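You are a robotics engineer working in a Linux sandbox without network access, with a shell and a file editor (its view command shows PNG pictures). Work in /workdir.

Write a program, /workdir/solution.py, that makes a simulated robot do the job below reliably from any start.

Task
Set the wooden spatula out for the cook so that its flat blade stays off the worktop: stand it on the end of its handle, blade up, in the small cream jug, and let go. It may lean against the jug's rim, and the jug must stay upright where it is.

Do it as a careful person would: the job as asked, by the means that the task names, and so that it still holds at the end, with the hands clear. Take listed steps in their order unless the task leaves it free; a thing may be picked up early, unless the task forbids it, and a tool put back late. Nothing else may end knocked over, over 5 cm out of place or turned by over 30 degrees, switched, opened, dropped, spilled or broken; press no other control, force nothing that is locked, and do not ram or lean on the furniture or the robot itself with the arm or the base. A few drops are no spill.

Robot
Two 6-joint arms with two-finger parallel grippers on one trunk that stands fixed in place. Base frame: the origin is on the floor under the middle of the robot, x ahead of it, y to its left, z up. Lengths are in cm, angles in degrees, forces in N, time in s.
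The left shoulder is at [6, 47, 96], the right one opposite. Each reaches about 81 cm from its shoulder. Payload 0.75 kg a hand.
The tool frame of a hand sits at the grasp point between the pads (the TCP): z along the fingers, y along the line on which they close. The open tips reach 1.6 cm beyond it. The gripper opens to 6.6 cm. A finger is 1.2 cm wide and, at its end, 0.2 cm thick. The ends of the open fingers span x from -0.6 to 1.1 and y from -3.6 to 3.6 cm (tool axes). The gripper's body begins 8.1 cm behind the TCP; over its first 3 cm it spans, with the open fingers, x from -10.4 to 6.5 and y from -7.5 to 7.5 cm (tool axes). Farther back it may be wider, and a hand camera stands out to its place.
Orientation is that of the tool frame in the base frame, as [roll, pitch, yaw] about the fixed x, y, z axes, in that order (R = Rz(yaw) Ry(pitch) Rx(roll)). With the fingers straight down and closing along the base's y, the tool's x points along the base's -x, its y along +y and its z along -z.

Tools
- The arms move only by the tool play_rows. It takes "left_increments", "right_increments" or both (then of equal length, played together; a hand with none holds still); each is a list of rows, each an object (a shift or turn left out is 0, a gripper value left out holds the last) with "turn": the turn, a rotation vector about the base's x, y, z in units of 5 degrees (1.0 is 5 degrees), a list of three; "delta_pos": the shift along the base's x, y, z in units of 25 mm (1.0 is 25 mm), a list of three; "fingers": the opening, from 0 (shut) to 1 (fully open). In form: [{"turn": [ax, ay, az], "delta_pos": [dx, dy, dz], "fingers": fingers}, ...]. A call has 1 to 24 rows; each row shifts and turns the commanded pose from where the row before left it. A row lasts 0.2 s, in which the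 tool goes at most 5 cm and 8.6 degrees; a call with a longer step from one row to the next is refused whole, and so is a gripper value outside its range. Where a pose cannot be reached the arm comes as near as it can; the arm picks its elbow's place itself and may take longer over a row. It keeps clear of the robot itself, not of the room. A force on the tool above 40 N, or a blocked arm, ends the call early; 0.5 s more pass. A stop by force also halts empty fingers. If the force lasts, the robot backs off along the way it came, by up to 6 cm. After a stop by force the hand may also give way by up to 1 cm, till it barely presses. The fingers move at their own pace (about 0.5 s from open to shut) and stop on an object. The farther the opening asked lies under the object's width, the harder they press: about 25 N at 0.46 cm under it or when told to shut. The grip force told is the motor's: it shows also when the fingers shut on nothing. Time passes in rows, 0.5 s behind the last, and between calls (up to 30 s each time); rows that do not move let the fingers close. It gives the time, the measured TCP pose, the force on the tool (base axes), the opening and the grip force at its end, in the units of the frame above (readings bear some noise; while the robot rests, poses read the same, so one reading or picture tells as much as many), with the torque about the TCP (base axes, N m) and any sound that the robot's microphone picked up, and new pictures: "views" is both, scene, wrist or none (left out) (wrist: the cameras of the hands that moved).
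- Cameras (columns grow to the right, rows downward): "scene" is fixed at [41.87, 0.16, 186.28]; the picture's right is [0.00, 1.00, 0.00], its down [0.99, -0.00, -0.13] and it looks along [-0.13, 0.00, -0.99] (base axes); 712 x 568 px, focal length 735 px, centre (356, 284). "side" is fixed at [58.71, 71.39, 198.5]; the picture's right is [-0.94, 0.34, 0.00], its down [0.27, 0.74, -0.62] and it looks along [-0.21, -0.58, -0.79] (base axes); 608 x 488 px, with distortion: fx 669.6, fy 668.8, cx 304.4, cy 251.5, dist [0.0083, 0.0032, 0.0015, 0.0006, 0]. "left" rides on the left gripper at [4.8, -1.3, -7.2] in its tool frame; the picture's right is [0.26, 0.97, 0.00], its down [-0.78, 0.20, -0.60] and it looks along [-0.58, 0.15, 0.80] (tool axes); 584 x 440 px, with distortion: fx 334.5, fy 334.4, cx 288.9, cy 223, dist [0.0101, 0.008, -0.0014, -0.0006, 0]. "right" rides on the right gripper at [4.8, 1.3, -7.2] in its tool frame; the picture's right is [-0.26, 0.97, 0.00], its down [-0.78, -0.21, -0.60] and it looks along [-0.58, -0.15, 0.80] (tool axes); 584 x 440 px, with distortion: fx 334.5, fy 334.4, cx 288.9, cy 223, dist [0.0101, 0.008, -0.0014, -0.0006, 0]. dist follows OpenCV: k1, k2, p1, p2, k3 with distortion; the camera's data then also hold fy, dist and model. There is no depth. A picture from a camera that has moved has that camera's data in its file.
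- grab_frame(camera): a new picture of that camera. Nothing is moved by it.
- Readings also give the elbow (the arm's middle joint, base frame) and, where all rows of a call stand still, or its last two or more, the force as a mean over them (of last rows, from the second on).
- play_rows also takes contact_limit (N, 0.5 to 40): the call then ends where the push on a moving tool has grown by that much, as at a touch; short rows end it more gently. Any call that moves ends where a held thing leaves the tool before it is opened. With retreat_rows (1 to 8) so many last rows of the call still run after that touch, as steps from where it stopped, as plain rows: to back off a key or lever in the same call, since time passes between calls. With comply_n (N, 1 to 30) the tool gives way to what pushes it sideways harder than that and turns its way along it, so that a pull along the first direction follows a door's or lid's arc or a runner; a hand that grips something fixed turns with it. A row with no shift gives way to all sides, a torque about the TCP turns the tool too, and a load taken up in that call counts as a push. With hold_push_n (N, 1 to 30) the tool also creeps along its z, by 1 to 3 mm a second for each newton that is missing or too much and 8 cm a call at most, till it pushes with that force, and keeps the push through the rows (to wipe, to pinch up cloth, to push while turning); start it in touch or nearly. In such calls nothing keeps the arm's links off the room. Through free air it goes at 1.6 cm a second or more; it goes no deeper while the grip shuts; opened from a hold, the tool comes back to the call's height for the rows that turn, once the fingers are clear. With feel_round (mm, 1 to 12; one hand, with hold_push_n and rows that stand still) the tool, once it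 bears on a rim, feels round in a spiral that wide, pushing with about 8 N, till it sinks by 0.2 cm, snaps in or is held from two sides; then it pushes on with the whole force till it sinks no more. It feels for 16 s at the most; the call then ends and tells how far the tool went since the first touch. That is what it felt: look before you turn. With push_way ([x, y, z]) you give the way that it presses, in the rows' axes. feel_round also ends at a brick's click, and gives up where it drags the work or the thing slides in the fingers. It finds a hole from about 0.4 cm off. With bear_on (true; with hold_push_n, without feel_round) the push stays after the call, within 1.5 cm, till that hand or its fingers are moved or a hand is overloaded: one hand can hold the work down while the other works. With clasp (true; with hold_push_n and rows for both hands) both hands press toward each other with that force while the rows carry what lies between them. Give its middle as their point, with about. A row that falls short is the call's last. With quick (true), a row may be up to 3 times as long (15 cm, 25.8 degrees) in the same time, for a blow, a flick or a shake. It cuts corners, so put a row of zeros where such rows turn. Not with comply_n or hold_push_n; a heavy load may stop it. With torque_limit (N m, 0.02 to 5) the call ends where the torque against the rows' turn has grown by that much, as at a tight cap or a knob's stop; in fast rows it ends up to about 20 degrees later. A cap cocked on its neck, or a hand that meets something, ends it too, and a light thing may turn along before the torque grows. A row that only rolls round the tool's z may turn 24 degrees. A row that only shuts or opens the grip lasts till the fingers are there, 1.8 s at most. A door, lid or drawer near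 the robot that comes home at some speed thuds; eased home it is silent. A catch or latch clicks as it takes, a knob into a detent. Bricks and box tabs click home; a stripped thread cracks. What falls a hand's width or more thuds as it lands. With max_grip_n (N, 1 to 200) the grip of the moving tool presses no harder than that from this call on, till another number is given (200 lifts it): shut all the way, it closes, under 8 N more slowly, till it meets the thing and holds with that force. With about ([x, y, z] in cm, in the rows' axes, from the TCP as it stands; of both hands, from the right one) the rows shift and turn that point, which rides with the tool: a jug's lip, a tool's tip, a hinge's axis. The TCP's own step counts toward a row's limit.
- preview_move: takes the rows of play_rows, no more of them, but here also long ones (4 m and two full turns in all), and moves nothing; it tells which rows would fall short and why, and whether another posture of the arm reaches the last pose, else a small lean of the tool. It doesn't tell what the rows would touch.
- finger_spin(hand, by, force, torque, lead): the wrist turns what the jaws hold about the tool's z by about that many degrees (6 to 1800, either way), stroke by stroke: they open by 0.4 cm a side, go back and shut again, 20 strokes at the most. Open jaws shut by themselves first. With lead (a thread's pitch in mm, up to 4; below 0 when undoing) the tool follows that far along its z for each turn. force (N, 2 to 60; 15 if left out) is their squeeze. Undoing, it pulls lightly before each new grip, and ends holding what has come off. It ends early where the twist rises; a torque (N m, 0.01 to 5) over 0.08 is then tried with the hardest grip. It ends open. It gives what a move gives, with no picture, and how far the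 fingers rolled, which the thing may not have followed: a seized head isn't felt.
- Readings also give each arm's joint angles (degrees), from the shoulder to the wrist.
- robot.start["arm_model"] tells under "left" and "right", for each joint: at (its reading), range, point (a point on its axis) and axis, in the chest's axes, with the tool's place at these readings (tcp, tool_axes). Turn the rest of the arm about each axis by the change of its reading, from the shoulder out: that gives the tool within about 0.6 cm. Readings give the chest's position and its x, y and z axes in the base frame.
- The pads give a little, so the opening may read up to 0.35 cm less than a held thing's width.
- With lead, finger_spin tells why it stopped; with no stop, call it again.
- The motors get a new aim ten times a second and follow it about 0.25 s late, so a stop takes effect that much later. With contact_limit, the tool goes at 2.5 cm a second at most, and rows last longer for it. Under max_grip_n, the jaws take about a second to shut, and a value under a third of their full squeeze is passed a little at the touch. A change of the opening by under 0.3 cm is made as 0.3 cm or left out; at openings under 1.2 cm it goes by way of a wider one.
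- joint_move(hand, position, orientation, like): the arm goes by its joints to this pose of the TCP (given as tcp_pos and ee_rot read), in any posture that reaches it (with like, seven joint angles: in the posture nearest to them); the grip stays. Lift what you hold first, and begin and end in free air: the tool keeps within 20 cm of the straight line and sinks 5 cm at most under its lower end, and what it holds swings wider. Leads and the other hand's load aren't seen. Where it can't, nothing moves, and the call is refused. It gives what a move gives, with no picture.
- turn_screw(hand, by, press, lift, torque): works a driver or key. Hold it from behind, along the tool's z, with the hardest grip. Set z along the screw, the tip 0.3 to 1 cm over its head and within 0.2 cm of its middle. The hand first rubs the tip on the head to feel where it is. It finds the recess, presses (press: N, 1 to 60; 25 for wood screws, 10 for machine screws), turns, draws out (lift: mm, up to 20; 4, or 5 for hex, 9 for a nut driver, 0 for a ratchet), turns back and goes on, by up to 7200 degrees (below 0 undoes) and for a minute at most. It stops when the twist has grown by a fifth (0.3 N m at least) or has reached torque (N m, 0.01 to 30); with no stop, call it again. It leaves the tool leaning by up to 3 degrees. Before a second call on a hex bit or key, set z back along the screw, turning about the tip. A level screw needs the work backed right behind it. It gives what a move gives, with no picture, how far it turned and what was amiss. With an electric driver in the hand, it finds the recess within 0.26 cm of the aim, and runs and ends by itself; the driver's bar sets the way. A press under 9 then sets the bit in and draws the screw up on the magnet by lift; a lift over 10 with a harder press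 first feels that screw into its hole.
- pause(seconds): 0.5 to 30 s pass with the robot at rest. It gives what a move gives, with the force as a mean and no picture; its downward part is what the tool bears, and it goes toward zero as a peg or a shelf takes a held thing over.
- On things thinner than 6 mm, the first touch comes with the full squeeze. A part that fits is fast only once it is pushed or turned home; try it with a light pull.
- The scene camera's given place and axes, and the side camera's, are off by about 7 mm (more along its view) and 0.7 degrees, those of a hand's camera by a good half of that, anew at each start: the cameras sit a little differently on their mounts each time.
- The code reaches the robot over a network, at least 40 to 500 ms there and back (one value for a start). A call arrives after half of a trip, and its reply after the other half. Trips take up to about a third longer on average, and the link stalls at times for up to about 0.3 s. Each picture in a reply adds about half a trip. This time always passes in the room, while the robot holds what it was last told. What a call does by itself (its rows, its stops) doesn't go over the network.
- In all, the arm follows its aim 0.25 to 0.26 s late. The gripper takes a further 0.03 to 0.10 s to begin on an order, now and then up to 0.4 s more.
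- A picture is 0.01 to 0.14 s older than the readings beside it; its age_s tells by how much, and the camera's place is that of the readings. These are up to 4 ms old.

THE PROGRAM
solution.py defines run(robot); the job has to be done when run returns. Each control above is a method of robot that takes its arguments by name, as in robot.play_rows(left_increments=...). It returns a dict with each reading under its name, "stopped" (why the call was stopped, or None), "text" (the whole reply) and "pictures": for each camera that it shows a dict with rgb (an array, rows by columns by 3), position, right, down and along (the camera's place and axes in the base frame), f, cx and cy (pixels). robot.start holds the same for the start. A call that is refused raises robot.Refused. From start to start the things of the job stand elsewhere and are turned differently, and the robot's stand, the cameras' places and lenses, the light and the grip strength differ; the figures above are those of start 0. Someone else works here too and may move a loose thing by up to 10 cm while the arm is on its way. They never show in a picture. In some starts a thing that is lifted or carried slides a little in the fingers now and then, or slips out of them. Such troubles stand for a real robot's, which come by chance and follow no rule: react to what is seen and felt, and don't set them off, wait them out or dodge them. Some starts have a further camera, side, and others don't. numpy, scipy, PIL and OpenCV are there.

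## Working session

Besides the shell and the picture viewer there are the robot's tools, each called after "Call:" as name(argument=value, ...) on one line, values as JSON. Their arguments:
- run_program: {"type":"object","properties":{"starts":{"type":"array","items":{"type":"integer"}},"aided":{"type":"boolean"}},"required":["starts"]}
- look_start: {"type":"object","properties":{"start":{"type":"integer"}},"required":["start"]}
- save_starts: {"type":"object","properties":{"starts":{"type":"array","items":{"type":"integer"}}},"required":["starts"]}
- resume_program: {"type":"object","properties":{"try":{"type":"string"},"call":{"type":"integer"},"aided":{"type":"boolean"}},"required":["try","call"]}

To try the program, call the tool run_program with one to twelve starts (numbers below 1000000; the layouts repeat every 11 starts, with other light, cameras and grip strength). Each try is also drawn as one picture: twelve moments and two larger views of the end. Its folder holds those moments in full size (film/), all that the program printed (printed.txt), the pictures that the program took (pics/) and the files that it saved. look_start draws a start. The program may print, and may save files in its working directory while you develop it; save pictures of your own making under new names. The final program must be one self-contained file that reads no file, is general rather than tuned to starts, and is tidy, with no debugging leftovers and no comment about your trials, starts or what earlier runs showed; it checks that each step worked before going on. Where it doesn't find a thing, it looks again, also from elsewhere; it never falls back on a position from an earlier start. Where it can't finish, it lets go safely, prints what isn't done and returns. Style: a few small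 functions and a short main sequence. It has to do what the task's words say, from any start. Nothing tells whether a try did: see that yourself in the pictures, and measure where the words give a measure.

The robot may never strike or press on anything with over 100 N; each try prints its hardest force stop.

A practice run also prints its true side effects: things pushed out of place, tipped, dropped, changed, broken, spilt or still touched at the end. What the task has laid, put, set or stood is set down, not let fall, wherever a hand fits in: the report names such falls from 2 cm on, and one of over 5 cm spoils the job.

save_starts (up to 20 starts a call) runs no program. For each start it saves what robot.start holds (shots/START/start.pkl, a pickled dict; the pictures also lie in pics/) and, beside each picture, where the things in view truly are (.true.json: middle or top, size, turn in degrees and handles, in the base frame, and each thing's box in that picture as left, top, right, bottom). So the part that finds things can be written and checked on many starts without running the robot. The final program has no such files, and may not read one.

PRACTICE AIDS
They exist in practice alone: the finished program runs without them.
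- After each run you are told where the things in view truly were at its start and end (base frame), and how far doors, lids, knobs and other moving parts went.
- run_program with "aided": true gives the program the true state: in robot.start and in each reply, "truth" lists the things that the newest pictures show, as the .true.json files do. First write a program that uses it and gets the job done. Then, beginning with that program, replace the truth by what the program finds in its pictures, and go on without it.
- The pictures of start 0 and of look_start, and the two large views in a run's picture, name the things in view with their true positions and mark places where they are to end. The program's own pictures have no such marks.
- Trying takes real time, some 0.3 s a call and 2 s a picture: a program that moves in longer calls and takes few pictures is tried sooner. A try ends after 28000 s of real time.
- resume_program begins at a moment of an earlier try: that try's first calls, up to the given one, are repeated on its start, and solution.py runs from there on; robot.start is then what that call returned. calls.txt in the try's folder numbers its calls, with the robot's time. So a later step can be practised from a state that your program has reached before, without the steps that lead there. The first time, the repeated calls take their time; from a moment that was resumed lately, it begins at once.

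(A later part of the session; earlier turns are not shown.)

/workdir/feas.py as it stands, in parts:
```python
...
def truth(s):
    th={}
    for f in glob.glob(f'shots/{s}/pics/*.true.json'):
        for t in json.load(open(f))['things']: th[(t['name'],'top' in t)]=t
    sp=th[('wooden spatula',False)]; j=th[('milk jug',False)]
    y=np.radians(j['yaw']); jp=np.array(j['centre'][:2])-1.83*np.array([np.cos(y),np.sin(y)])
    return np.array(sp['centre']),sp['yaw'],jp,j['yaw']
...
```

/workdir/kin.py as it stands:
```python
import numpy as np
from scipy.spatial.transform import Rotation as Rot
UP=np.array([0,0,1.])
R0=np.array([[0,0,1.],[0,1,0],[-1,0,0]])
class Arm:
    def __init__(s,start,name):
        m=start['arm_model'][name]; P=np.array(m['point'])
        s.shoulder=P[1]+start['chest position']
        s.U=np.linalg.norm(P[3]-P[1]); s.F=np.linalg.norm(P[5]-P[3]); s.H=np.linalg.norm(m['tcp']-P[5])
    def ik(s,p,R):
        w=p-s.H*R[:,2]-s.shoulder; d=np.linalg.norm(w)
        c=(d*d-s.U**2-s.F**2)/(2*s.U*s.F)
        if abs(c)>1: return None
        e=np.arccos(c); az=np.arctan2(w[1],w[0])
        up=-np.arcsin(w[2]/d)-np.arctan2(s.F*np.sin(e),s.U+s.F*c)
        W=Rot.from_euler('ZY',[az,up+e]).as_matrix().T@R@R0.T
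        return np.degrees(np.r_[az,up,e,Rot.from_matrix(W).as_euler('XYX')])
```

```bash
cd /workdir; ls runs/002_start3 runs/002_start3/pics | head -40 | tr '\n' ' '; grep -v "truth {'name': 'milk" runs/002_start3/printed.txt | cut -c1-260 | head -75
```

```text
runs/002_start3: calls.txt film film.png log.pkl pics printed.txt solution.py  runs/002_start3/pics: 000_left.json 000_left.png 000_right.json 000_right.png 000_scene.json 000_scene.png 000_side.json 000_side.png 001_left.json 001_left.png 001_scene.json 001_scene.png 004_left.json 004_left.png 007_left.json 007_left.png 021_left.json 021_left.png 021_scene.json 021_scene.png 022_left.json 022_left.png 022_scene.json 022_scene.png 025_right.json 025_right.png 028_left.json 028_left.png 028_scene.json 028_scene.png [{'name': 'wooden spatula', 'centre': [45.4, 16.2, 92.9], 'size': [29.7, 5.7, 1.1], 'yaw': -166.0, 'tilt': 0, 'foot_top_z': [92.3, 93.4], 'handles': [[51.4, 17.6, 92.9]]}, {'name': 'milk jug', 'top': [45.0, -3.0, 93.1], 'size': [4.1, 4.1], 'yaw': 21.0}, {'name
swing [-49. -78.  58.   0. 111. -49.] [-44. -56.  48.   8.  93. -57.]
hover      t=2.2 left p=[ 42.7   16.01 105.89] err=[-0.43  0.38 -0.09] rot=[ 0.2  0.4 -0.4] F=[-15.7, 14.1, -9.0] gap=6.59 gf=0.1 q=[43.6, 21.3, 0.0, 61.4, -8.3, 92.3, 56.4] stop=None
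     truth {'name': 'wooden spatula', 'centre': [45.4, 16.2, 92.9], 'yaw': -166.0, 'tilt': 0, 'foot_top_z': [92.3, 93.4], 'handles': [[51.4, 17.6, 92.9]]}
t: 2.2
left_tcp_pos: [42.7, 16.01, 105.89]
left_ee_rot: [179.7, 9.7, -166.5]
left_wrist_force: [-15.7, 14.1, -9.0]
left_moment: [0.21, 0.38, 0.02]
left_finger_gap: 6.59
left_finger_force: 0.1
left_joint angles: [43.6, 21.3, 0.0, 61.4, -8.3, 92.3, 56.4]
left_elbow: [17.89, 35.71, 121.81]
right_tcp_pos: [27.19, -10.09, 111.7]
right_ee_rot: [-179.4, -0.3, 180.0]
right_wrist_force: [-2.7, -4.3, -2.8]
right_moment: [0.08, -0.12, 0.02]
right_finger_gap: 6.59
right_finger_force: 0.1
right_joint angles: [60.1, 16.1, 0.0, 57.5, 0.0, 107.1, 60.0]
right_elbow: [13.01, -34.79, 123.2]
left joints allow a turn about the tool's z of: [230.0, -110.0]
chest position: [-0.02, 0.01, 95.99]
chest axes: [[1.0, 0.0, 0.0], [0.0, 1.0, 0.0], [0.0, 0.0, 1.0]]
still      t=3.8 left p=[ 42.77  15.96 105.91] err=[-0.36  0.33 -0.07] rot=[ 0.1  0.2 -0.4] F=[-15.1, 13.1, -7.6] gap=6.59 gf=0.0 q=[43.6, 21.4, 0.0, 61.2, -8.3, 92.2, 56.5] stop=None
still      t=5.1 left p=[ 42.8   15.95 105.93] err=[-0.33  0.32 -0.05] rot=[ 0.2  0.1 -0.4] F=[-13.3, 12.4, -6.3] gap=6.59 gf=0.0 q=[43.6, 21.5, 0.0, 61.1, -8.3, 92.2, 56.5] stop=None
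low        t=6.5 left p=[43.06 15.79 99.13] err=[-0.07  0.16  0.15] rot=[-0.1 -0.1 -0.1] F=[5.4, -5.2, 6.0] gap=6.59 gf=0.1 q=[43.5, 21.6, 0.0, 73.9, -8.5, 79.0, 58.5] stop=None
     truth {'name': 'wooden spatula', 'centre': [45.4, 16.2, 92.9], 'yaw': -166.0, 'tilt': 0, 'foot_top_z': [92.3, 93.4], 'handles': [[51.4, 17.6, 92.9]]}
half       t=8.3 left p=[43.02 15.84 98.97] err=[-0.11  0.21 -0.01] rot=[ 0.   0.  -0.2] F=[4.1, -3.6, 5.6] gap=4.0 gf=0.0 q=[43.5, 21.6, 0.0, 74.2, -8.5, 78.8, 58.6] stop=None
low2       t=9.5 left p=[42.98 15.83 96.58] err=[-0.15  0.2   0.6 ] rot=[-0.5 -0.2 -0.2] F=[2.8, -3.0, 6.3] gap=4.0 gf=0.0 q=[43.5, 22.0, 0.0, 78.3, -8.5, 74.1, 59.2] stop=None
step       t=10.7 left p=[42.93 15.85 96.01] err=[-0.2   0.22  0.53] rot=[-0.5 -0.2 -0.2] F=[2.4, -2.5, 7.3] gap=4.0 gf=0.1 q=[43.5, 22.1, 0.0, 79.3, -8.6, 73.0, 59.4] stop=None
step       t=11.8 left p=[42.99 15.81 95.53] err=[-0.14  0.18  0.55] rot=[-0.5 -0.2 -0.2] F=[3.1, -3.1, 7.9] gap=4.0 gf=0.0 q=[43.5, 22.4, 0.0, 79.7, -8.6, 72.3, 59.5] stop=None
step       t=12.8 left p=[42.94 15.85 94.97] err=[-0.19  0.22  0.49] rot=[-0.5 -0.2 -0.2] F=[3.2, -2.5, 8.1] gap=4.0 gf=0.1 q=[43.5, 22.5, 0.0, 80.5, -8.6, 71.3, 59.7] stop=None
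step       t=13.8 left p=[43.02 15.78 94.54] err=[-0.11  0.15  0.56] rot=[-0.5 -0.2 -0.2] F=[3.1, -3.0, 7.4] gap=4.0 gf=0.1 q=[43.5, 22.9, 0.0, 80.8, -8.7, 70.6, 59.8] stop=None
step       t=14.9 left p=[43.03 15.78 94.05] err=[-0.1   0.15  0.57] rot=[-0.5 -0.2 -0.2] F=[6.7, -6.7, 14.7] gap=4.02 gf=0.8 q=[43.5, 23.2, 0.0, 81.4, -8.8, 69.8, 60.0] stop=None
step       t=15.9 left p=[43.04 15.77 94.05] err=[-0.09  0.14  1.07] rot=[-0.6 -0.6 -0.2] F=[8.7, -9.5, 19.7] gap=4.05 gf=2.0 q=[43.6, 23.0, 0.0, 81.6, -8.9, 69.4, 60.1] stop=None
step       t=17.0 left p=[43.04 15.76 94.06] err=[-0.09  0.13  1.58] rot=[-0.9 -0.9 -0.2] F=[4.1, -5.3, 23.1] gap=4.08 gf=2.9 q=[43.6, 22.7, 0.0, 82.2, -9.0, 68.7, 60.3] stop=None
up         t=18.2 left p=[42.75 16.03 94.91] err=[-0.38  0.4  -0.57] rot=[ 0.4  0.4 -0.1] F=[-11.5, 11.2, -5.3] gap=4.0 gf=0.0 q=[43.6, 22.7, 0.0, 80.4, -8.8, 72.3, 59.7] stop=None
touch      t=19.9 left p=[42.92 15.84 94.94] err=[-0.21  0.21  2.96] rot=[-0.1 -0.  -0.2] F=[4.5, -4.8, 1.6] gap=4.0 gf=0.1 q=[43.6, 22.7, 0.0, 80.3, -8.8, 71.6, 59.7] stop=stopped in row 4 (left hand): the force on the tool changed by as much as was asked; th
t: 19.9
left_tcp_pos: [42.92, 15.84, 94.94]
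left_ee_rot: [-179.9, 10.0, -166.2]
left_wrist_force: [4.5, -4.8, 1.6]
left_moment: [-0.06, -0.16, -0.02]
left_finger_gap: 4.0
left_finger_force: 0.1
left_joint angles: [43.6, 22.7, 0.0, 80.3, -8.8, 71.6, 59.7]
left_elbow: [18.41, 35.2, 121.38]
right_tcp_pos: [27.17, -10.07, 111.7]
right_ee_rot: [-179.4, -0.4, -179.9]
right_wrist_force: [-0.9, -1.8, -1.0]
right_moment: [0.04, -0.01, -0.04]
right_finger_gap: 6.59
right_finger_force: 0.1
right_joint angles: [60.1, 16.1, 0.0, 57.4, 0.1, 107.2, 60.0]
right_elbow: [13.01, -34.79, 123.2]
left joints allow a turn about the tool's z of: [230.0, -110.0]
chest position: [-0.02, 0.01, 95.99]
chest axes: [[1.0, 0.0, 0.0], [0.0, 1.0, 0.0], [0.0, 0.0, 1.0]]
stopped in row 4 (left hand): the force on the tool changed by as much as was asked; the commanded pose now lies on the row's line, as far along as the tool got
still      t=21.1 left p=[42.9  15.86 94.93] err=[-0.02  0.02 -0.01] rot=[-0.1 -0.  -0.2] F=[2.8, -3.7, 1.5] gap=4.0 gf=0.1 q=[43.6, 22.7, 0.0, 80.4, -8.8, 71.7, 59.7] stop=None
back       t=22.2 left p=[42.8  15.96 94.93] err=[-0.12  0.12 -0.21] rot=[ 0.1  0.2 -0.2] F=[-9.7, 9.0, -5.3] gap=4.0 gf=0.1 q=[43.6, 22.7, 0.0, 80.4, -8.8, 72.0, 59.7] stop=None
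shut       t=24.2 left p=[42.89 15.93 95.26] err=[-0.03  0.09  0.12] rot=[-0.   0.  -0.1] F=[-5.7, 6.0, -2.6] gap=0.0 gf=25.7 q=[43.6, 22.5, 0.0, 80.1, -8.8, 72.3, 59.7] stop=None
     truth {'name': 'wooden spatula', 'centre': [45.3, 16.8, 92.9], 'yaw': -169.0, 'tilt': 0, 'foot_top_z': [92.3, 93.4], 'handles': [[51.3, 17.9, 92.9]]}
lift       t=26.8 left p=[ 43.    15.76 104.6 ] err=[ 0.08 -0.08 -0.54] rot=[ 0.6  0.6 -0.1] F=[-9.1, 9.4, -11.1] gap=0.0 gf=26.0 q=[43.6, 22.3, 0.0, 62.3, -8.4, 90.8, 57.0] stop=None
     truth {'name': 'wooden spatula', 'centre': [45.3, 16.8, 92.9], 'yaw': -169.0, 'tilt': 0, 'foot_top_z': [92.3, 93.4], 'handles': [[51.3, 17.9, 92.9]]}
swing [ 60. -63.  46.  -0. 107.  60.] [ 27. -66.  42.  23. 107. -42.]
view1      t=32.7 right p=[ 39.54 -20.25 115.72] err=[ 0.44  0.17 -1.17] rot=[-0.7  3.2 -0.1] F=[3.6, 2.6, -3.9] gap=6.59 gf=0.0 q=[28.9, 16.0, 0.0, 52.2, 22.5, 108.9, -33.4] stop=None
view1      t=33.9 right p=[ 40.34 -21.3  116.54] err=[ 0.45  0.2  -0.88] rot=[-0.6  3.2  0. ] F=[-4.5, -0.8, -10.7] gap=6.59 gf=0.1 q=[26.4, 16.0, 0.0, 50.9, 24.3, 109.6, -41.0] stop=None
swing [-44. -57.  51.   8.  91. -57.] [-64. -63.  59.  76.  37. 101.]
over       t=39.7 left p=[ 48.76   7.52 119.76] err=[ 0.48 -0.47 -0.72] rot=[ 0.9  2.3 -0.1] F=[11.3, -16.0, 11.8] gap=0.0 gf=26.1 q=[55.1, 23.6, 0.0, 47.6, -41.8, 70.0, -50.9] stop=None
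over       t=43.9 left p=[ 43.84  -2.35 121.52] err=[ 0.73 -1.06 -1.82] rot=[2.4 2.4 1.1] F=[11.2, -23.0, 6.4] gap=0.0 gf=25.8 q=[63.7, 19.1, 0.0, 66.9, -71.2, 39.6, -106.2] stop=None
     truth {'name': 'wooden spatula', 'centre': [45.3, 16.8, 92.9], 'yaw': -169.0, 'tilt': 0, 'foot_top_z': [92.3, 93.4], 'handles': [[51.3, 17.9, 92.9]]}
want centre [ 44.19505006  -1.93566264 121.09349127]
v1         t=45.2 right p=[ 40.37 -21.44 116.93] err=[ 0.48  0.06 -0.49] rot=[-0.4  2.7 -0. ] F=[1.9, 1.9, -1.9] gap=6.59 gf=0.1 q=[26.2, 15.8, 0.0, 50.5, 24.4, 109.7, -41.1] stop=None
```

```bash
cd /workdir; cat > tile.py <<'E'
import sys,cv2,numpy as np
out=sys.argv[1]; ncol=int(sys.argv[2]); W=int(sys.argv[3])
ims=[]
for f in sys.argv[4:]:
    im=cv2.imread(f); H=int(W*0.77); im=cv2.resize(im,(W,H),interpolation=cv2.INTER_AREA)
    cv2.putText(im,f.split('/')[-1][:-4],(5,18),0,0.55,(0,255,255),2); ims.append(im)
while len(ims)%ncol: ims.append(np.zeros_like(ims[0]))
cv2.imwrite(out,np.vstack([np.hstack(ims[i:i+ncol]) for i in range(0,len(ims),ncol)]))
E
cd runs/002_start3/pics; ls *.png | tr '\n' ' '; python3 /workdir/tile.py /workdir/v/t.png 3 584 001_left.png 004_left.png 021_left.png 028_left.png 028_scene.png $(ls 03*_right.png 029_right.png 2>/dev/null) $(ls 03*_scene.png)
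```

```text
000_left.png 000_right.png 000_scene.png 000_side.png 001_left.png 001_scene.png 004_left.png 007_left.png 021_left.png 021_scene.png 022_left.png 022_scene.png 025_right.png 028_left.png 028_scene.png 029_right.png 030_right.png 030_scene.png 
```

View /workdir/v/t.png

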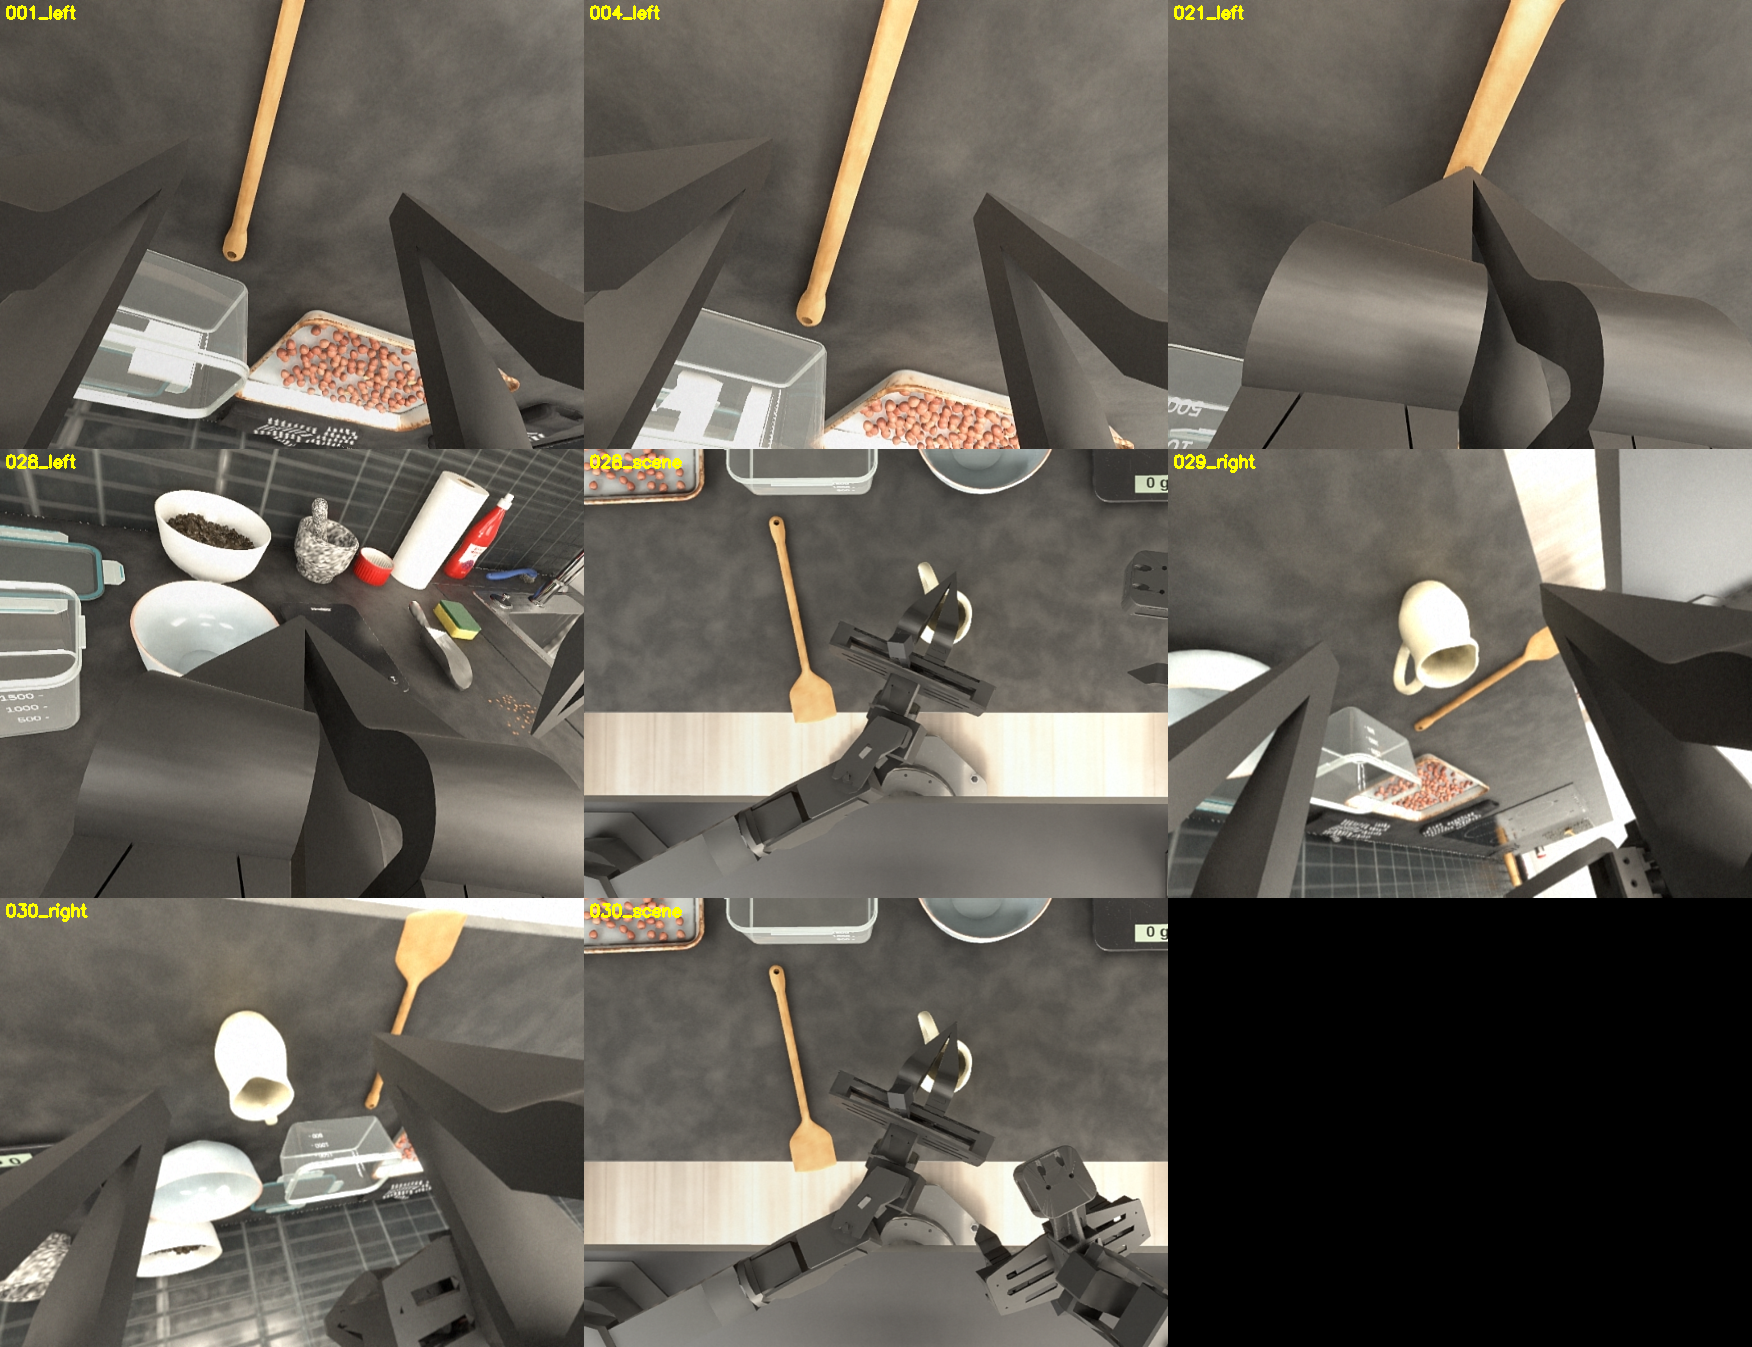

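```bash
cd /workdir; cat > dev/motion.py <<'E'
import itertools
from collections import namedtuple

import cv2
import numpy as np
from scipy.spatial.transform import Rotation

UP = np.array([0.0, 0.0, 1.0])
TOP = 92.3
RIM = TOP + 10.0
JUG_FLOOR = TOP + 0.8
LENGTH = 29.7
HALF_THICK = 0.55
TRAVEL_Z = RIM + 2.5
TIP_REACH = 1.6
WRIST_ZERO = np.array([[0, 0, 1.0], [0, 1, 0], [-1, 0, 0]])
HAND = np.array([[0, 3.6, 1.6], [0, -3.6, 1.6], [6.5, 0, -7], [6.5, 0, -11], [-10.4, 0, -8.1], [-10.4, 0, -12],
                 [2, 7.5, -8.1], [2, -7.5, -8.1], [-2, 7.5, -8.1], [-2, -7.5, -8.1], [4, 0, -20], [-4, 0, -20]])

Pose = namedtuple("Pose", "p R")
LOG = []


class Setback(Exception):
    pass


def turn(axes, *degrees):
    return Rotation.from_euler(axes, degrees if len(degrees) > 1 else degrees[0], degrees=True).as_matrix()


def twist(R):
    return Rotation.from_matrix(R).as_rotvec(degrees=True)


def unit(v):
    return v / np.linalg.norm(v, axis=-1, keepdims=True)


def bearing(v):
    return np.degrees(np.arctan2(v[1], v[0]))


def compose(a, b):
    return Pose(a.p + a.R @ b.p, a.R @ b.R)


def inverse(a):
    return Pose(-a.R.T @ a.p, a.R.T)


def place(pose, points):
    return pose.p + points @ pose.R.T


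class Arm:
    def __init__(self, robot, name):
        self.robot, self.name = robot, name
        model = robot.start["arm_model"][name]
        shoulder, elbow, wrist = np.array(model["point"])[[1, 3, 5]]
        self.shoulder = shoulder + robot.start["chest position"]
        self.upper, self.fore, self.hand = np.linalg.norm([elbow - shoulder, wrist - elbow, model["tcp"] - wrist], axis=1)
        self.holding = False
        self.read(robot.start)
        self.aim = self.pose

    def read(self, reply):
        self.pose = Pose(np.array(reply[self.name + "_tcp_pos"]), turn("xyz", *reply[self.name + "_ee_rot"]))
        self.gap = reply[self.name + "_finger_gap"]

    def joints(self, pose):
        wrist = pose.p - self.hand * pose.R[:, 2] - self.shoulder
        far = np.linalg.norm(wrist)
        cos = np.clip((far ** 2 - self.upper ** 2 - self.fore ** 2) / (2 * self.upper * self.fore), -1, 1)
        elbow = np.arccos(cos)
        lift = -np.arcsin(wrist[2] / far) - np.arctan2(self.fore * np.sin(elbow), self.upper + self.fore * cos)
        q = np.r_[bearing(wrist), np.degrees([lift, elbow])]
        in_forearm = turn("ZY", q[0], q[1] + q[2]).T @ pose.R @ WRIST_ZERO.T
        return np.r_[q, Rotation.from_matrix(in_forearm).as_euler("XYX", degrees=True)]

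    def pose_at(self, q):
        upper, fore = turn("ZY", q[0], q[1]), turn("ZY", q[0], q[1] + q[2])
        R = fore @ turn("XYX", *q[3:]) @ WRIST_ZERO
        return Pose(self.shoulder + self.upper * upper[:, 0] + self.fore * fore[:, 0] + self.hand * R[:, 2], R)

    def strain(self, pose):
        _, lift, elbow, roll, bend, spin = self.joints(pose)
        room = np.array([-12 - lift, elbow - 15, 150 - elbow, 170 - abs(roll), bend - 12, 122 - bend, 170 - abs(spin)])
        return np.inf if room.min() <= 0 else np.sum(np.clip(1 - room / 25, 0, 1) ** 2)

    def play(self, rows, **options):
        reply = self.robot.play_rows(**{self.name + "_increments": rows}, **options)
        self.read(reply)
        n = self.name
        LOG.append((n, reply))
        print(f"  t={reply['t']} {n} p={self.pose.p} err={(self.pose.p-self.aim.p).round(2)} rot={twist(self.pose.R@self.aim.R.T).round(1)} F={reply[n+'_wrist_force']} gap={self.gap} q={np.round(reply[n+'_joint angles']).astype(int)} {reply['stopped'] or ''} {[l for l in reply['text'].splitlines() if ':' not in l or 'sound' in l]}")
        if reply["stopped"]:
            self.aim = self.pose
            raise Setback(reply["stopped"])
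        if self.holding and self.gap < 0.4:
            raise Setback("the spatula slipped out of the fingers")

    def follow(self, poses):
        for first in range(0, len(poses), 24):
            rows = []
            for pose in poses[first:first + 24]:
                rows.append({"delta_pos": list((pose.p - self.aim.p) / 2.5), "turn": list(twist(pose.R @ self.aim.R.T) / 5)})
                self.aim = pose
            self.play(rows)

    def shift(self, by, rotation=np.zeros(3), step=1.5):
        start = self.aim
        count = int(max(np.linalg.norm(by) / step, np.linalg.norm(rotation) / 3)) + 1
        self.follow([Pose(start.p + by * s, Rotation.from_rotvec(rotation * s, degrees=True).as_matrix() @ start.R)
                     for s in np.linspace(0, 1, count + 1)[1:]])

    def raised(self, q, height, points=HAND):
        q = q.copy()
        while place(self.pose_at(q), points)[:, 2].min() < height:
            q[1] -= 0.25
        return q

    def swing(self, waypoints):
        poses, last = [], self.aim
        for a, b in zip([self.joints(self.aim)] + waypoints, waypoints):
            for q in np.linspace(a, b, int(np.abs(b - a).max() * 2) + 2):
                pose = self.pose_at(q)
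                if np.linalg.norm(pose.p - last.p) > 2.5 or np.linalg.norm(twist(pose.R @ last.R.T)) > 5:
                    poses.append(last := pose)
        self.follow(poses + [pose])

    def travel(self, goal, points=HAND):
        q = self.joints(goal)
        self.swing([self.raised(w, TRAVEL_Z, points) for w in np.linspace(self.joints(self.aim), q, 16)] + [q])

    def grip(self, opening):
        self.play([{"fingers": opening}, {}])


def hold(along, tilt, flip):
    R = turn("Y", 180 + tilt) @ turn("Z", flip)
    return Pose(np.array([along, 0, 0]) - (TIP_REACH - HALF_THICK) * R[:, 2], R)


def upright(mouth, heading, lean, height):
    R = turn("ZY", heading, -90 - lean)
    return Pose(mouth + height * R[:, 0] / R[2, 0], R)


def crowding(pose, mouth):
    points = place(pose, HAND[2:])
    room = np.maximum(np.linalg.norm(points[:, :2] - mouth[:2], axis=1) - 8, points[:, 2] - RIM)
    room = min(room.min(), points[:, 2].min() - TOP - 2)
    return np.inf if room < 0.5 else np.clip(1 - room / 4, 0, 1) ** 2


def plan_entry(arm, grasp, mouth):
    options = []
    for swerve, lean in itertools.product(range(-60, 61, 10), (-8, 0, 8)):
        heading = bearing(mouth - arm.shoulder) + swerve
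        poses = [compose(upright(mouth, heading, lean, h), grasp) for h in (4, -3, JUG_FLOOR - RIM)]
        rolls = [arm.joints(pose)[[3, 5]] for pose in poses]
        cost = max(map(arm.strain, poses)) + crowding(poses[-1], mouth) + np.ptp(rolls, axis=0).max() / 150
        options.append((cost + abs(swerve) / 200 + np.abs(rolls).sum() / 3000, heading, lean))
    return min(options)


def plan_grasp(arms, spatula, mouth):
    options = []
    for arm, along, tilt, flip in itertools.product(arms, (16, 18), range(-20, 21, 10), (0, 180)):
        grasp = hold(along, tilt, flip)
        pose = compose(spatula, grasp)
        cost = arm.strain(pose) + crowding(pose, mouth) + (tilt / 35) ** 2 + abs(along - 18) / 10 + flip / 600
        if np.isfinite(cost):
            e = plan_entry(arm, grasp, mouth)
            options.append((cost + e[0], arm, grasp, (along, tilt, flip, e, round(e[1]-bearing(mouth-arm.shoulder)))))
    return min(options, key=lambda o: o[0], default=(np.inf, None, None, None))


def view_pose(arm, target, azimuth, elevation=35, distance=32):
    start = arm.robot.start
    camera = start["pictures"][arm.name]
    R = turn("xyz", *start[arm.name + "_ee_rot"])
    seat, along = R.T @ (camera["position"] - start[arm.name + "_tcp_pos"]), R.T @ camera["along"]
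    ray = -turn("ZY", azimuth, -elevation)[:, 0]
    R = Rotation.align_vectors([ray, UP], [along, [-1, 0, 0]], weights=[np.inf, 1])[0].as_matrix()
    return Pose(target - distance * ray - R @ seat, R)


def plan_views(helper, holder_pose, mouth):
    held = place(holder_pose, HAND)
    found = {}
    for azimuth, elevation, distance in itertools.product(range(0, 360, 10), (30, 40), (30, 36)):
        pose = view_pose(helper, mouth + UP, azimuth, elevation, distance)
        room = np.linalg.norm(place(pose, HAND)[:, None] - held, axis=2).min()
        cost = helper.strain(pose) + np.clip((15 - room) / 5, 0, None) ** 2 + (distance - 30) / 30
        if room > 9 and cost < found.get(azimuth, (np.inf,))[0]:
            found[azimuth] = cost, pose, (azimuth, elevation, distance, room)
    pairs = [(found[a][0] + found[b][0] + 4 * np.cos(np.radians(a - b)) ** 2, a, b) for a, b in itertools.combinations(found, 2)]
    _, a, b = min(pairs)
    print('views', found[a][2], found[b][2], _)
    return [found[a][1], found[b][1]]
E
cat > dev/tplan.py <<'E'
import sys,pickle,time; sys.path[:0]=['/workdir','/workdir/dev']
from motion import *
from feas import truth
class Rb: pass
for st in range(11):
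    rb=Rb(); rb.start=pickle.load(open(f'shots/{st}/start.pkl','rb'))
    arms=[Arm(rb,'left'),Arm(rb,'right')]
    c,yaw,jp,_=truth(st); S=turn('Z',yaw); sp=Pose(c-14.85*S[:,0],S); mouth=np.r_[jp,RIM]
    t=time.time(); cost,arm,g,info=plan_grasp(arms,sp,mouth); t=time.time()-t
    print(st,round(cost,2),arm and arm.name,info,round(t,1))
    if np.isfinite(cost):
        hv=compose(upright(mouth,*info[3][1:],4),g)
        print('   ',arm.joints(compose(sp,g)).round(),arm.joints(hv).round(),arm.joints(compose(upright(mouth,*info[3][1:],-9),g)).round())
        plan_views(arms[arm.name=='left'],hv,mouth)
E
python3 dev/tplan.py
```

```text
0 0.76 left (18, 0, 0, (np.float64(0.7598256416825999), np.float64(-92.41333064207194), 0), -30) 1.0
    [-41. -53.  66.   0.  77. 102.] [-50. -49.  39. -79.  43.  75.] [ -50.  -48.   62. -105.   44.  111.]
views (180, 30, 36, np.float64(14.632629354476897)) (260, 30, 30, np.float64(12.502400518067997)) 0.5784938158206397
1 0.85 left (18, 10, 0, (np.float64(0.7678743248894367), np.float64(-19.947073506482873), 8), 30) 1.2
    [ -28.  -57.   72.   -9.   69. -124.] [-64. -47.  34.  74.  46. -70.] [ -62.  -44.   54.   98.   43. -103.]
views (230, 30, 36, np.float64(12.26693690895546)) (260, 30, 36, np.float64(15.796209028623629)) 4.255088607064056
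2 0.6 left (18, 0, 0, (np.float64(0.6046375662662454), np.float64(-26.953079172629337), -8), 30) 1.3
    [-26. -56.  70.   0.  76. -77.] [-68. -58.  47.  68.  45. -67.] [ -70.  -59.   75.   95.   42. -105.]
views (180, 30, 36, np.float64(9.551677126834502)) (260, 30, 36, np.float64(13.819411204172203)) 1.7983084989247438
3 0.67 left (18, 10, 0, (np.float64(0.5439508059906122), np.float64(-82.01853519567199), 0), -30) 1.4
    [-45. -56.  71.   9.  70. 119.] [-39. -55.  42. -64.  48.  62.] [-39. -56.  68. -88.  42.  97.]
views (180, 30, 36, np.float64(12.720018798193971)) (260, 30, 36, np.float64(17.20180799115793)) 0.8410873377620804
4 1.59 left (18, 0, 0, (np.float64(1.5897223730399228), np.float64(-75.5543825894841), 8), -20) 1.2
    [-42. -61.  78.  -0.  73.  57.] [-47. -38.  25. -84.  29.  79.] [ -48.  -34.   43. -121.   33.  121.]
views (180, 30, 36, np.float64(14.074207268620775)) (260, 30, 30, np.float64(14.474419741837092)) 0.5227110882016761
5 1.35 left (18, 0, 0, (np.float64(1.3518480975725002), np.float64(-32.72088550167031), 8), 20) 1.3
    [-29. -55.  69.   0.  76.  72.] [-62. -41.  31.  89.  29. -84.] [ -61.  -36.   47.  123.   34. -124.]
views (210, 30, 36, np.float64(10.946435517258086)) (260, 30, 30, np.float64(11.334198088904001)) 3.2568024575733308
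6 1.25 left (18, 10, 180, (np.float64(0.6437128483333203), np.float64(-32.84874677412023), 8), 30) 1.0
    [ -54.  -34.   33.    7.   97. -131.] [-77. -53.  45.  79.  46. 104.] [-76. -49.  62. 101.  44.  72.]
views (220, 30, 36, np.float64(12.91984966433459)) (290, 30, 30, np.float64(13.608080018679908)) 1.786845860144905
7 0.76 left (18, 0, 0, (np.float64(0.7557829233180005), np.float64(-79.92101377616655), 0), -30) 1.5
    [ -30.  -47.   55.    0.   82. -119.] [-38. -50.  41. -80.  43.  76.] [ -38.  -49.   63. -106.   44.  111.]
views (180, 30, 36, np.float64(12.702123415886856)) (260, 30, 36, np.float64(16.979594238014315)) 1.0052309635785504
8 0.76 left (18, 0, 0, (np.float64(0.7572952391744557), np.float64(-81.92313830708218), 0), -30) 1.5
    [ -27.  -67.   86.    0.   70. -142.] [-40. -49.  39. -79.  43.  75.] [ -40.  -48.   62. -105.   44.  111.]
views (180, 30, 36, np.float64(13.16395661366657)) (260, 30, 36, np.float64(17.14183898204636)) 0.8689419034439967
9 1.15 left (18, 0, 0, (np.float64(1.1546175472143518), np.float64(-84.02437759377796), 8), -30) 1.1
    [-46. -46.  54.  -0.  82.  22.] [-41. -43.  34. -92.  43.  86.] [ -42.  -38.   50. -114.   46.  116.]
views (170, 30, 36, np.float64(13.748808011661417)) (260, 30, 30, np.float64(14.979888296210037)) 0.3497704458530765
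10 inf left (16, -20, 0, (np.float64(inf), np.float64(-122.31879806436856), -8), -60) 0.4
```

```bash
cd /workdir; python3 - <<'E'
s=open('dev/motion.py').read()
s=s.replace("""        options.append((cost + abs(swerve) / 200 + np.abs(rolls).sum() / 3000, heading, lean))""","""        inward = max(0, swerve * np.sign(arm.shoulder[1]))
        options.append((cost + abs(swerve) / 200 + inward / 30 + np.abs(rolls).sum() / 3000, heading, lean))""")
s=s.replace("(30, 40), (30, 36)):","(22, 32, 42), (30, 37, 45)):").replace("(distance - 30) / 30","(distance - 30) / 40 + (42 - elevation) / 60")
open('dev/motion.py','w').write(s)
E
python3 dev/tplan.py | sed 's/np.float64//g' | cut -c1-170
cat > dev/e2.py <<'E'

import pickle, random
def thing(r,name):
    for t in r.get('truth',[]):
        if t['name']==name and 'centre' in t: return t
def snap(robot,cam,tag):
    r=robot.grab_frame(camera=cam); LOG.append((tag,r)); return r
def true_spatula(t):
    c=np.array(t['centre']); a=unit(c-np.array(t['handles'][0])); return c-14.85*a,a
def look(robot,tag):
    sp=j=None
    for cam in ('scene','side'):
        if cam in robot.start['pictures']:
            r=snap(robot,cam,tag); sp=thing(r,'wooden spatula') or sp; j=thing(r,'milk jug') or j
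    print(tag,sp and (sp['centre'],sp['yaw'],sp['tilt']),j and (j['centre'],j['yaw'],j['tilt']))
    return sp,j
def flat(sp):
    S=turn('Z',sp['yaw']); return Pose(np.array(sp['centre'])-14.85*S[:,0],S)
def mouth_of(j):
    return np.r_[(np.array(j['centre'])-1.83*turn('Z',j['yaw'])[:,0])[:2],RIM]
def run(robot):
    try: go(robot)
    except Setback as e:
        print('SETBACK',e); look(robot,'after setback')
    finally: pickle.dump(LOG,open('log.pkl','wb'))
def go(robot):
    LOG.append(('start',robot.start))
    arms=[Arm(robot,'left'),Arm(robot,'right')]
    for arm in arms:
        sg=np.sign(arm.shoulder[1])
        arm.park=view_pose(arm,np.array([45,sg*15,TOP]),sg*125,40,45)
        print('park',arm.park.p,arm.joints(arm.park).round())
        arm.travel(arm.park)
        snap(robot,arm.name,'park')
    sp,j=look(robot,'survey')
    for k in range(3):
        spatula,mouth=flat(sp),mouth_of(j)
        cost,arm,grasp,info=plan_grasp(arms,spatula,mouth); print('plan',cost,info)
        if not np.isfinite(cost): return
        pose=compose(spatula,grasp)
        arm.travel(arm.pose_at(arm.raised(arm.joints(pose),TOP+9)))
        snap(robot,arm.name,'hover')
        sp,j2=look(robot,'hover'); j=j2 or j
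        if np.linalg.norm(flat(sp).p-spatula.p)<1: break
    arm.swing([arm.raised(arm.joints(pose),TOP+2.5)])
    snap(robot,arm.name,'low')
    arm.grip(0.6)
    arm.shift(pose.p+0.6*UP-arm.aim.p,twist(pose.R@arm.aim.R.T))
    for k in range(7):
        z=arm.pose.p[2]; arm.shift(-0.5*UP)
        if z-arm.pose.p[2]<0.15: break
    print('touch',arm.pose.p[2],'expected',pose.p[2])
    arm.shift(UP*(arm.pose.p[2]-arm.aim.p[2]))
    arm.grip(0); arm.holding=True
    snap(robot,arm.name,'shut'); sp,j2=look(robot,'shut'); j=j2 or j; mouth=mouth_of(j)
    _,heading,lean=plan_entry(arm,grasp,mouth)
    helper=arms[arm.name=='left']
    hv=compose(upright(mouth,heading,lean,4),grasp)
    views=plan_views(helper,hv,mouth)
    helper.travel(views[0]); snap(robot,helper.name,'jugonly')
    held=inverse(grasp)
    arm.travel(hv,np.r_[HAND,place(held,np.array([[0,0,0],[LENGTH,3,0],[LENGTH,-3,0]]))])
    def measure(tag,cam):
        r=snap(robot,cam,tag); t=thing(r,'wooden spatula'); jj=thing(r,'milk jug')
        if t is None: print('no truth'); return None,None
        tip,a=true_spatula(t); rd=compose(arm.pose,held)
        print(tag,'tip',tip.round(2),'tip true-read',(tip-rd.p).round(2),'axis true-read deg',np.degrees(a-rd.R[:,0]).round(1),'tilt',t['tilt'],'jug',jj and (jj['centre'],jj['tilt']))
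        return tip,jj
    measure('view0',helper.name); look(robot,'over')
    helper.travel(views[1])
    tip,jj=measure('view1',helper.name); mouth=mouth_of(jj or j)
    for h in (2.5,1.5,-2,-6,-8.5,-9.3):
        arm.shift(upright(mouth,heading,lean,h).p-tip)
        tip,_=measure(f'h{h}',helper.name); print('    off',(tip-upright(mouth,heading,lean,h).p).round(2))
    arm.holding=False
    arm.play([{'fingers':f} for f in np.linspace(0.2,1,10)])
    measure('open',helper.name)
    back=arm.aim.R[:,2].copy(); back[2]=0
    arm.shift(-12*unit(back)+2*UP)
    measure('back',helper.name); look(robot,'end')
E
cat dev/motion.py dev/e2.py > solution.py
```

```text
0 0.76 left (18, 0, 0, ((0.7598256416825999), (-92.41333064207194), 0), -30) 1.4
    [-41. -53.  66.   0.  77. 102.] [-50. -49.  39. -79.  43.  75.] [ -50.  -48.   62. -105.   44.  111.]
views (180, 32, 37, (14.946929668546792)) (270, 22, 30, (14.893842533643406)) 0.6815096298743901
1 0.85 left (18, 10, 0, ((0.7678743248894369), (-79.94707350648287), 8), -30) 1.5
    [ -28.  -57.   72.   -9.   69. -124.] [-36. -47.  34. -74.  46.  70.] [-37. -44.  54. -98.  43. 103.]
views (180, 32, 37, (14.856806536276668)) (260, 22, 30, (17.497967590494405)) 0.7964349331503067
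2 0.6 left (18, 0, 0, ((0.6046375662662457), (-86.95307917262934), -8), -30) 1.0
    [-26. -56.  70.   0.  76. -77.] [-46. -58.  47. -68.  45.  67.] [-44. -59.  75. -95.  42. 105.]
views (170, 22, 37, (14.365880549330694)) (260, 32, 37, (14.881492502478304)) 1.04918308936946
3 0.67 left (18, 10, 0, ((0.5439508059906122), (-82.01853519567199), 0), -30) 0.9
    [-45. -56.  71.   9.  70. 119.] [-39. -55.  42. -64.  48.  62.] [-39. -56.  68. -88.  42.  97.]
views (190, 32, 37, (14.768025622839119)) (270, 22, 30, (15.213892356369868)) 0.8027415868704055
4 1.59 left (18, 0, 0, ((1.5897223730399228), (-75.5543825894841), 8), -20) 0.9
    [-42. -61.  78.  -0.  73.  57.] [-47. -38.  25. -84.  29.  79.] [ -48.  -34.   43. -121.   33.  121.]
views (180, 32, 37, (14.37616290696711)) (260, 22, 30, (17.193628718430684)) 0.8181703730181176
5 1.35 left (18, 0, 0, ((1.3518480975725005), (-72.72088550167031), 8), -20) 0.9
    [-29. -55.  69.   0.  76.  72.] [-44. -41.  31. -89.  29.  84.] [ -45.  -36.   47. -123.   34.  124.]
views (180, 32, 37, (13.675015493810244)) (260, 22, 30, (16.964904444848298)) 0.8706791727285146
6 1.25 left (18, 10, 180, ((0.6437128483333208), (-92.84874677412023), 8), -30) 0.8
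    [ -54.  -34.   33.    7.   97. -131.] [ -48.  -53.   45.  -79.   46. -104.] [ -50.  -49.   62. -101.   44.  -72.]
views (170, 32, 37, (15.098593143417082)) (260, 32, 30, (14.772737885797607)) 0.585281182683425
7 0.76 left (18, 0, 0, ((0.7557829233180005), (-79.92101377616655), 0), -30) 0.9
    [ -30.  -47.   55.    0.   82. -119.] [-38. -50.  41. -80.  43.  76.] [ -38.  -49.   63. -106.   44.  111.]
views (190, 32, 37, (14.896488075227689)) (270, 22, 30, (15.016470342900673)) 0.902863691066943
8 0.76 left (18, 0, 0, ((0.7572952391744557), (-81.92313830708218), 0), -30) 0.9
    [ -27.  -67.   86.    0.   70. -142.] [-40. -49.  39. -79.  43.  75.] [ -40.  -48.   62. -105.   44.  111.]
views (180, 32, 37, (13.356122593264235)) (270, 22, 30, (15.190876492815347)) 0.8310962509778037
9 1.15 left (18, 0, 0, ((1.1546175472143518), (-84.02437759377796), 8), -30) 0.9
    [-46. -46.  54.  -0.  82.  22.] [-41. -43.  34. -92.  43.  86.] [ -42.  -38.   50. -114.   46.  116.]
views (170, 32, 37, (14.057667212106043)) (260, 22, 30, (17.71879677816325)) 0.7181315228901384
10 inf left (16, -20, 0, ((inf), (-122.31879806436856), -8), -60) 0.3
```

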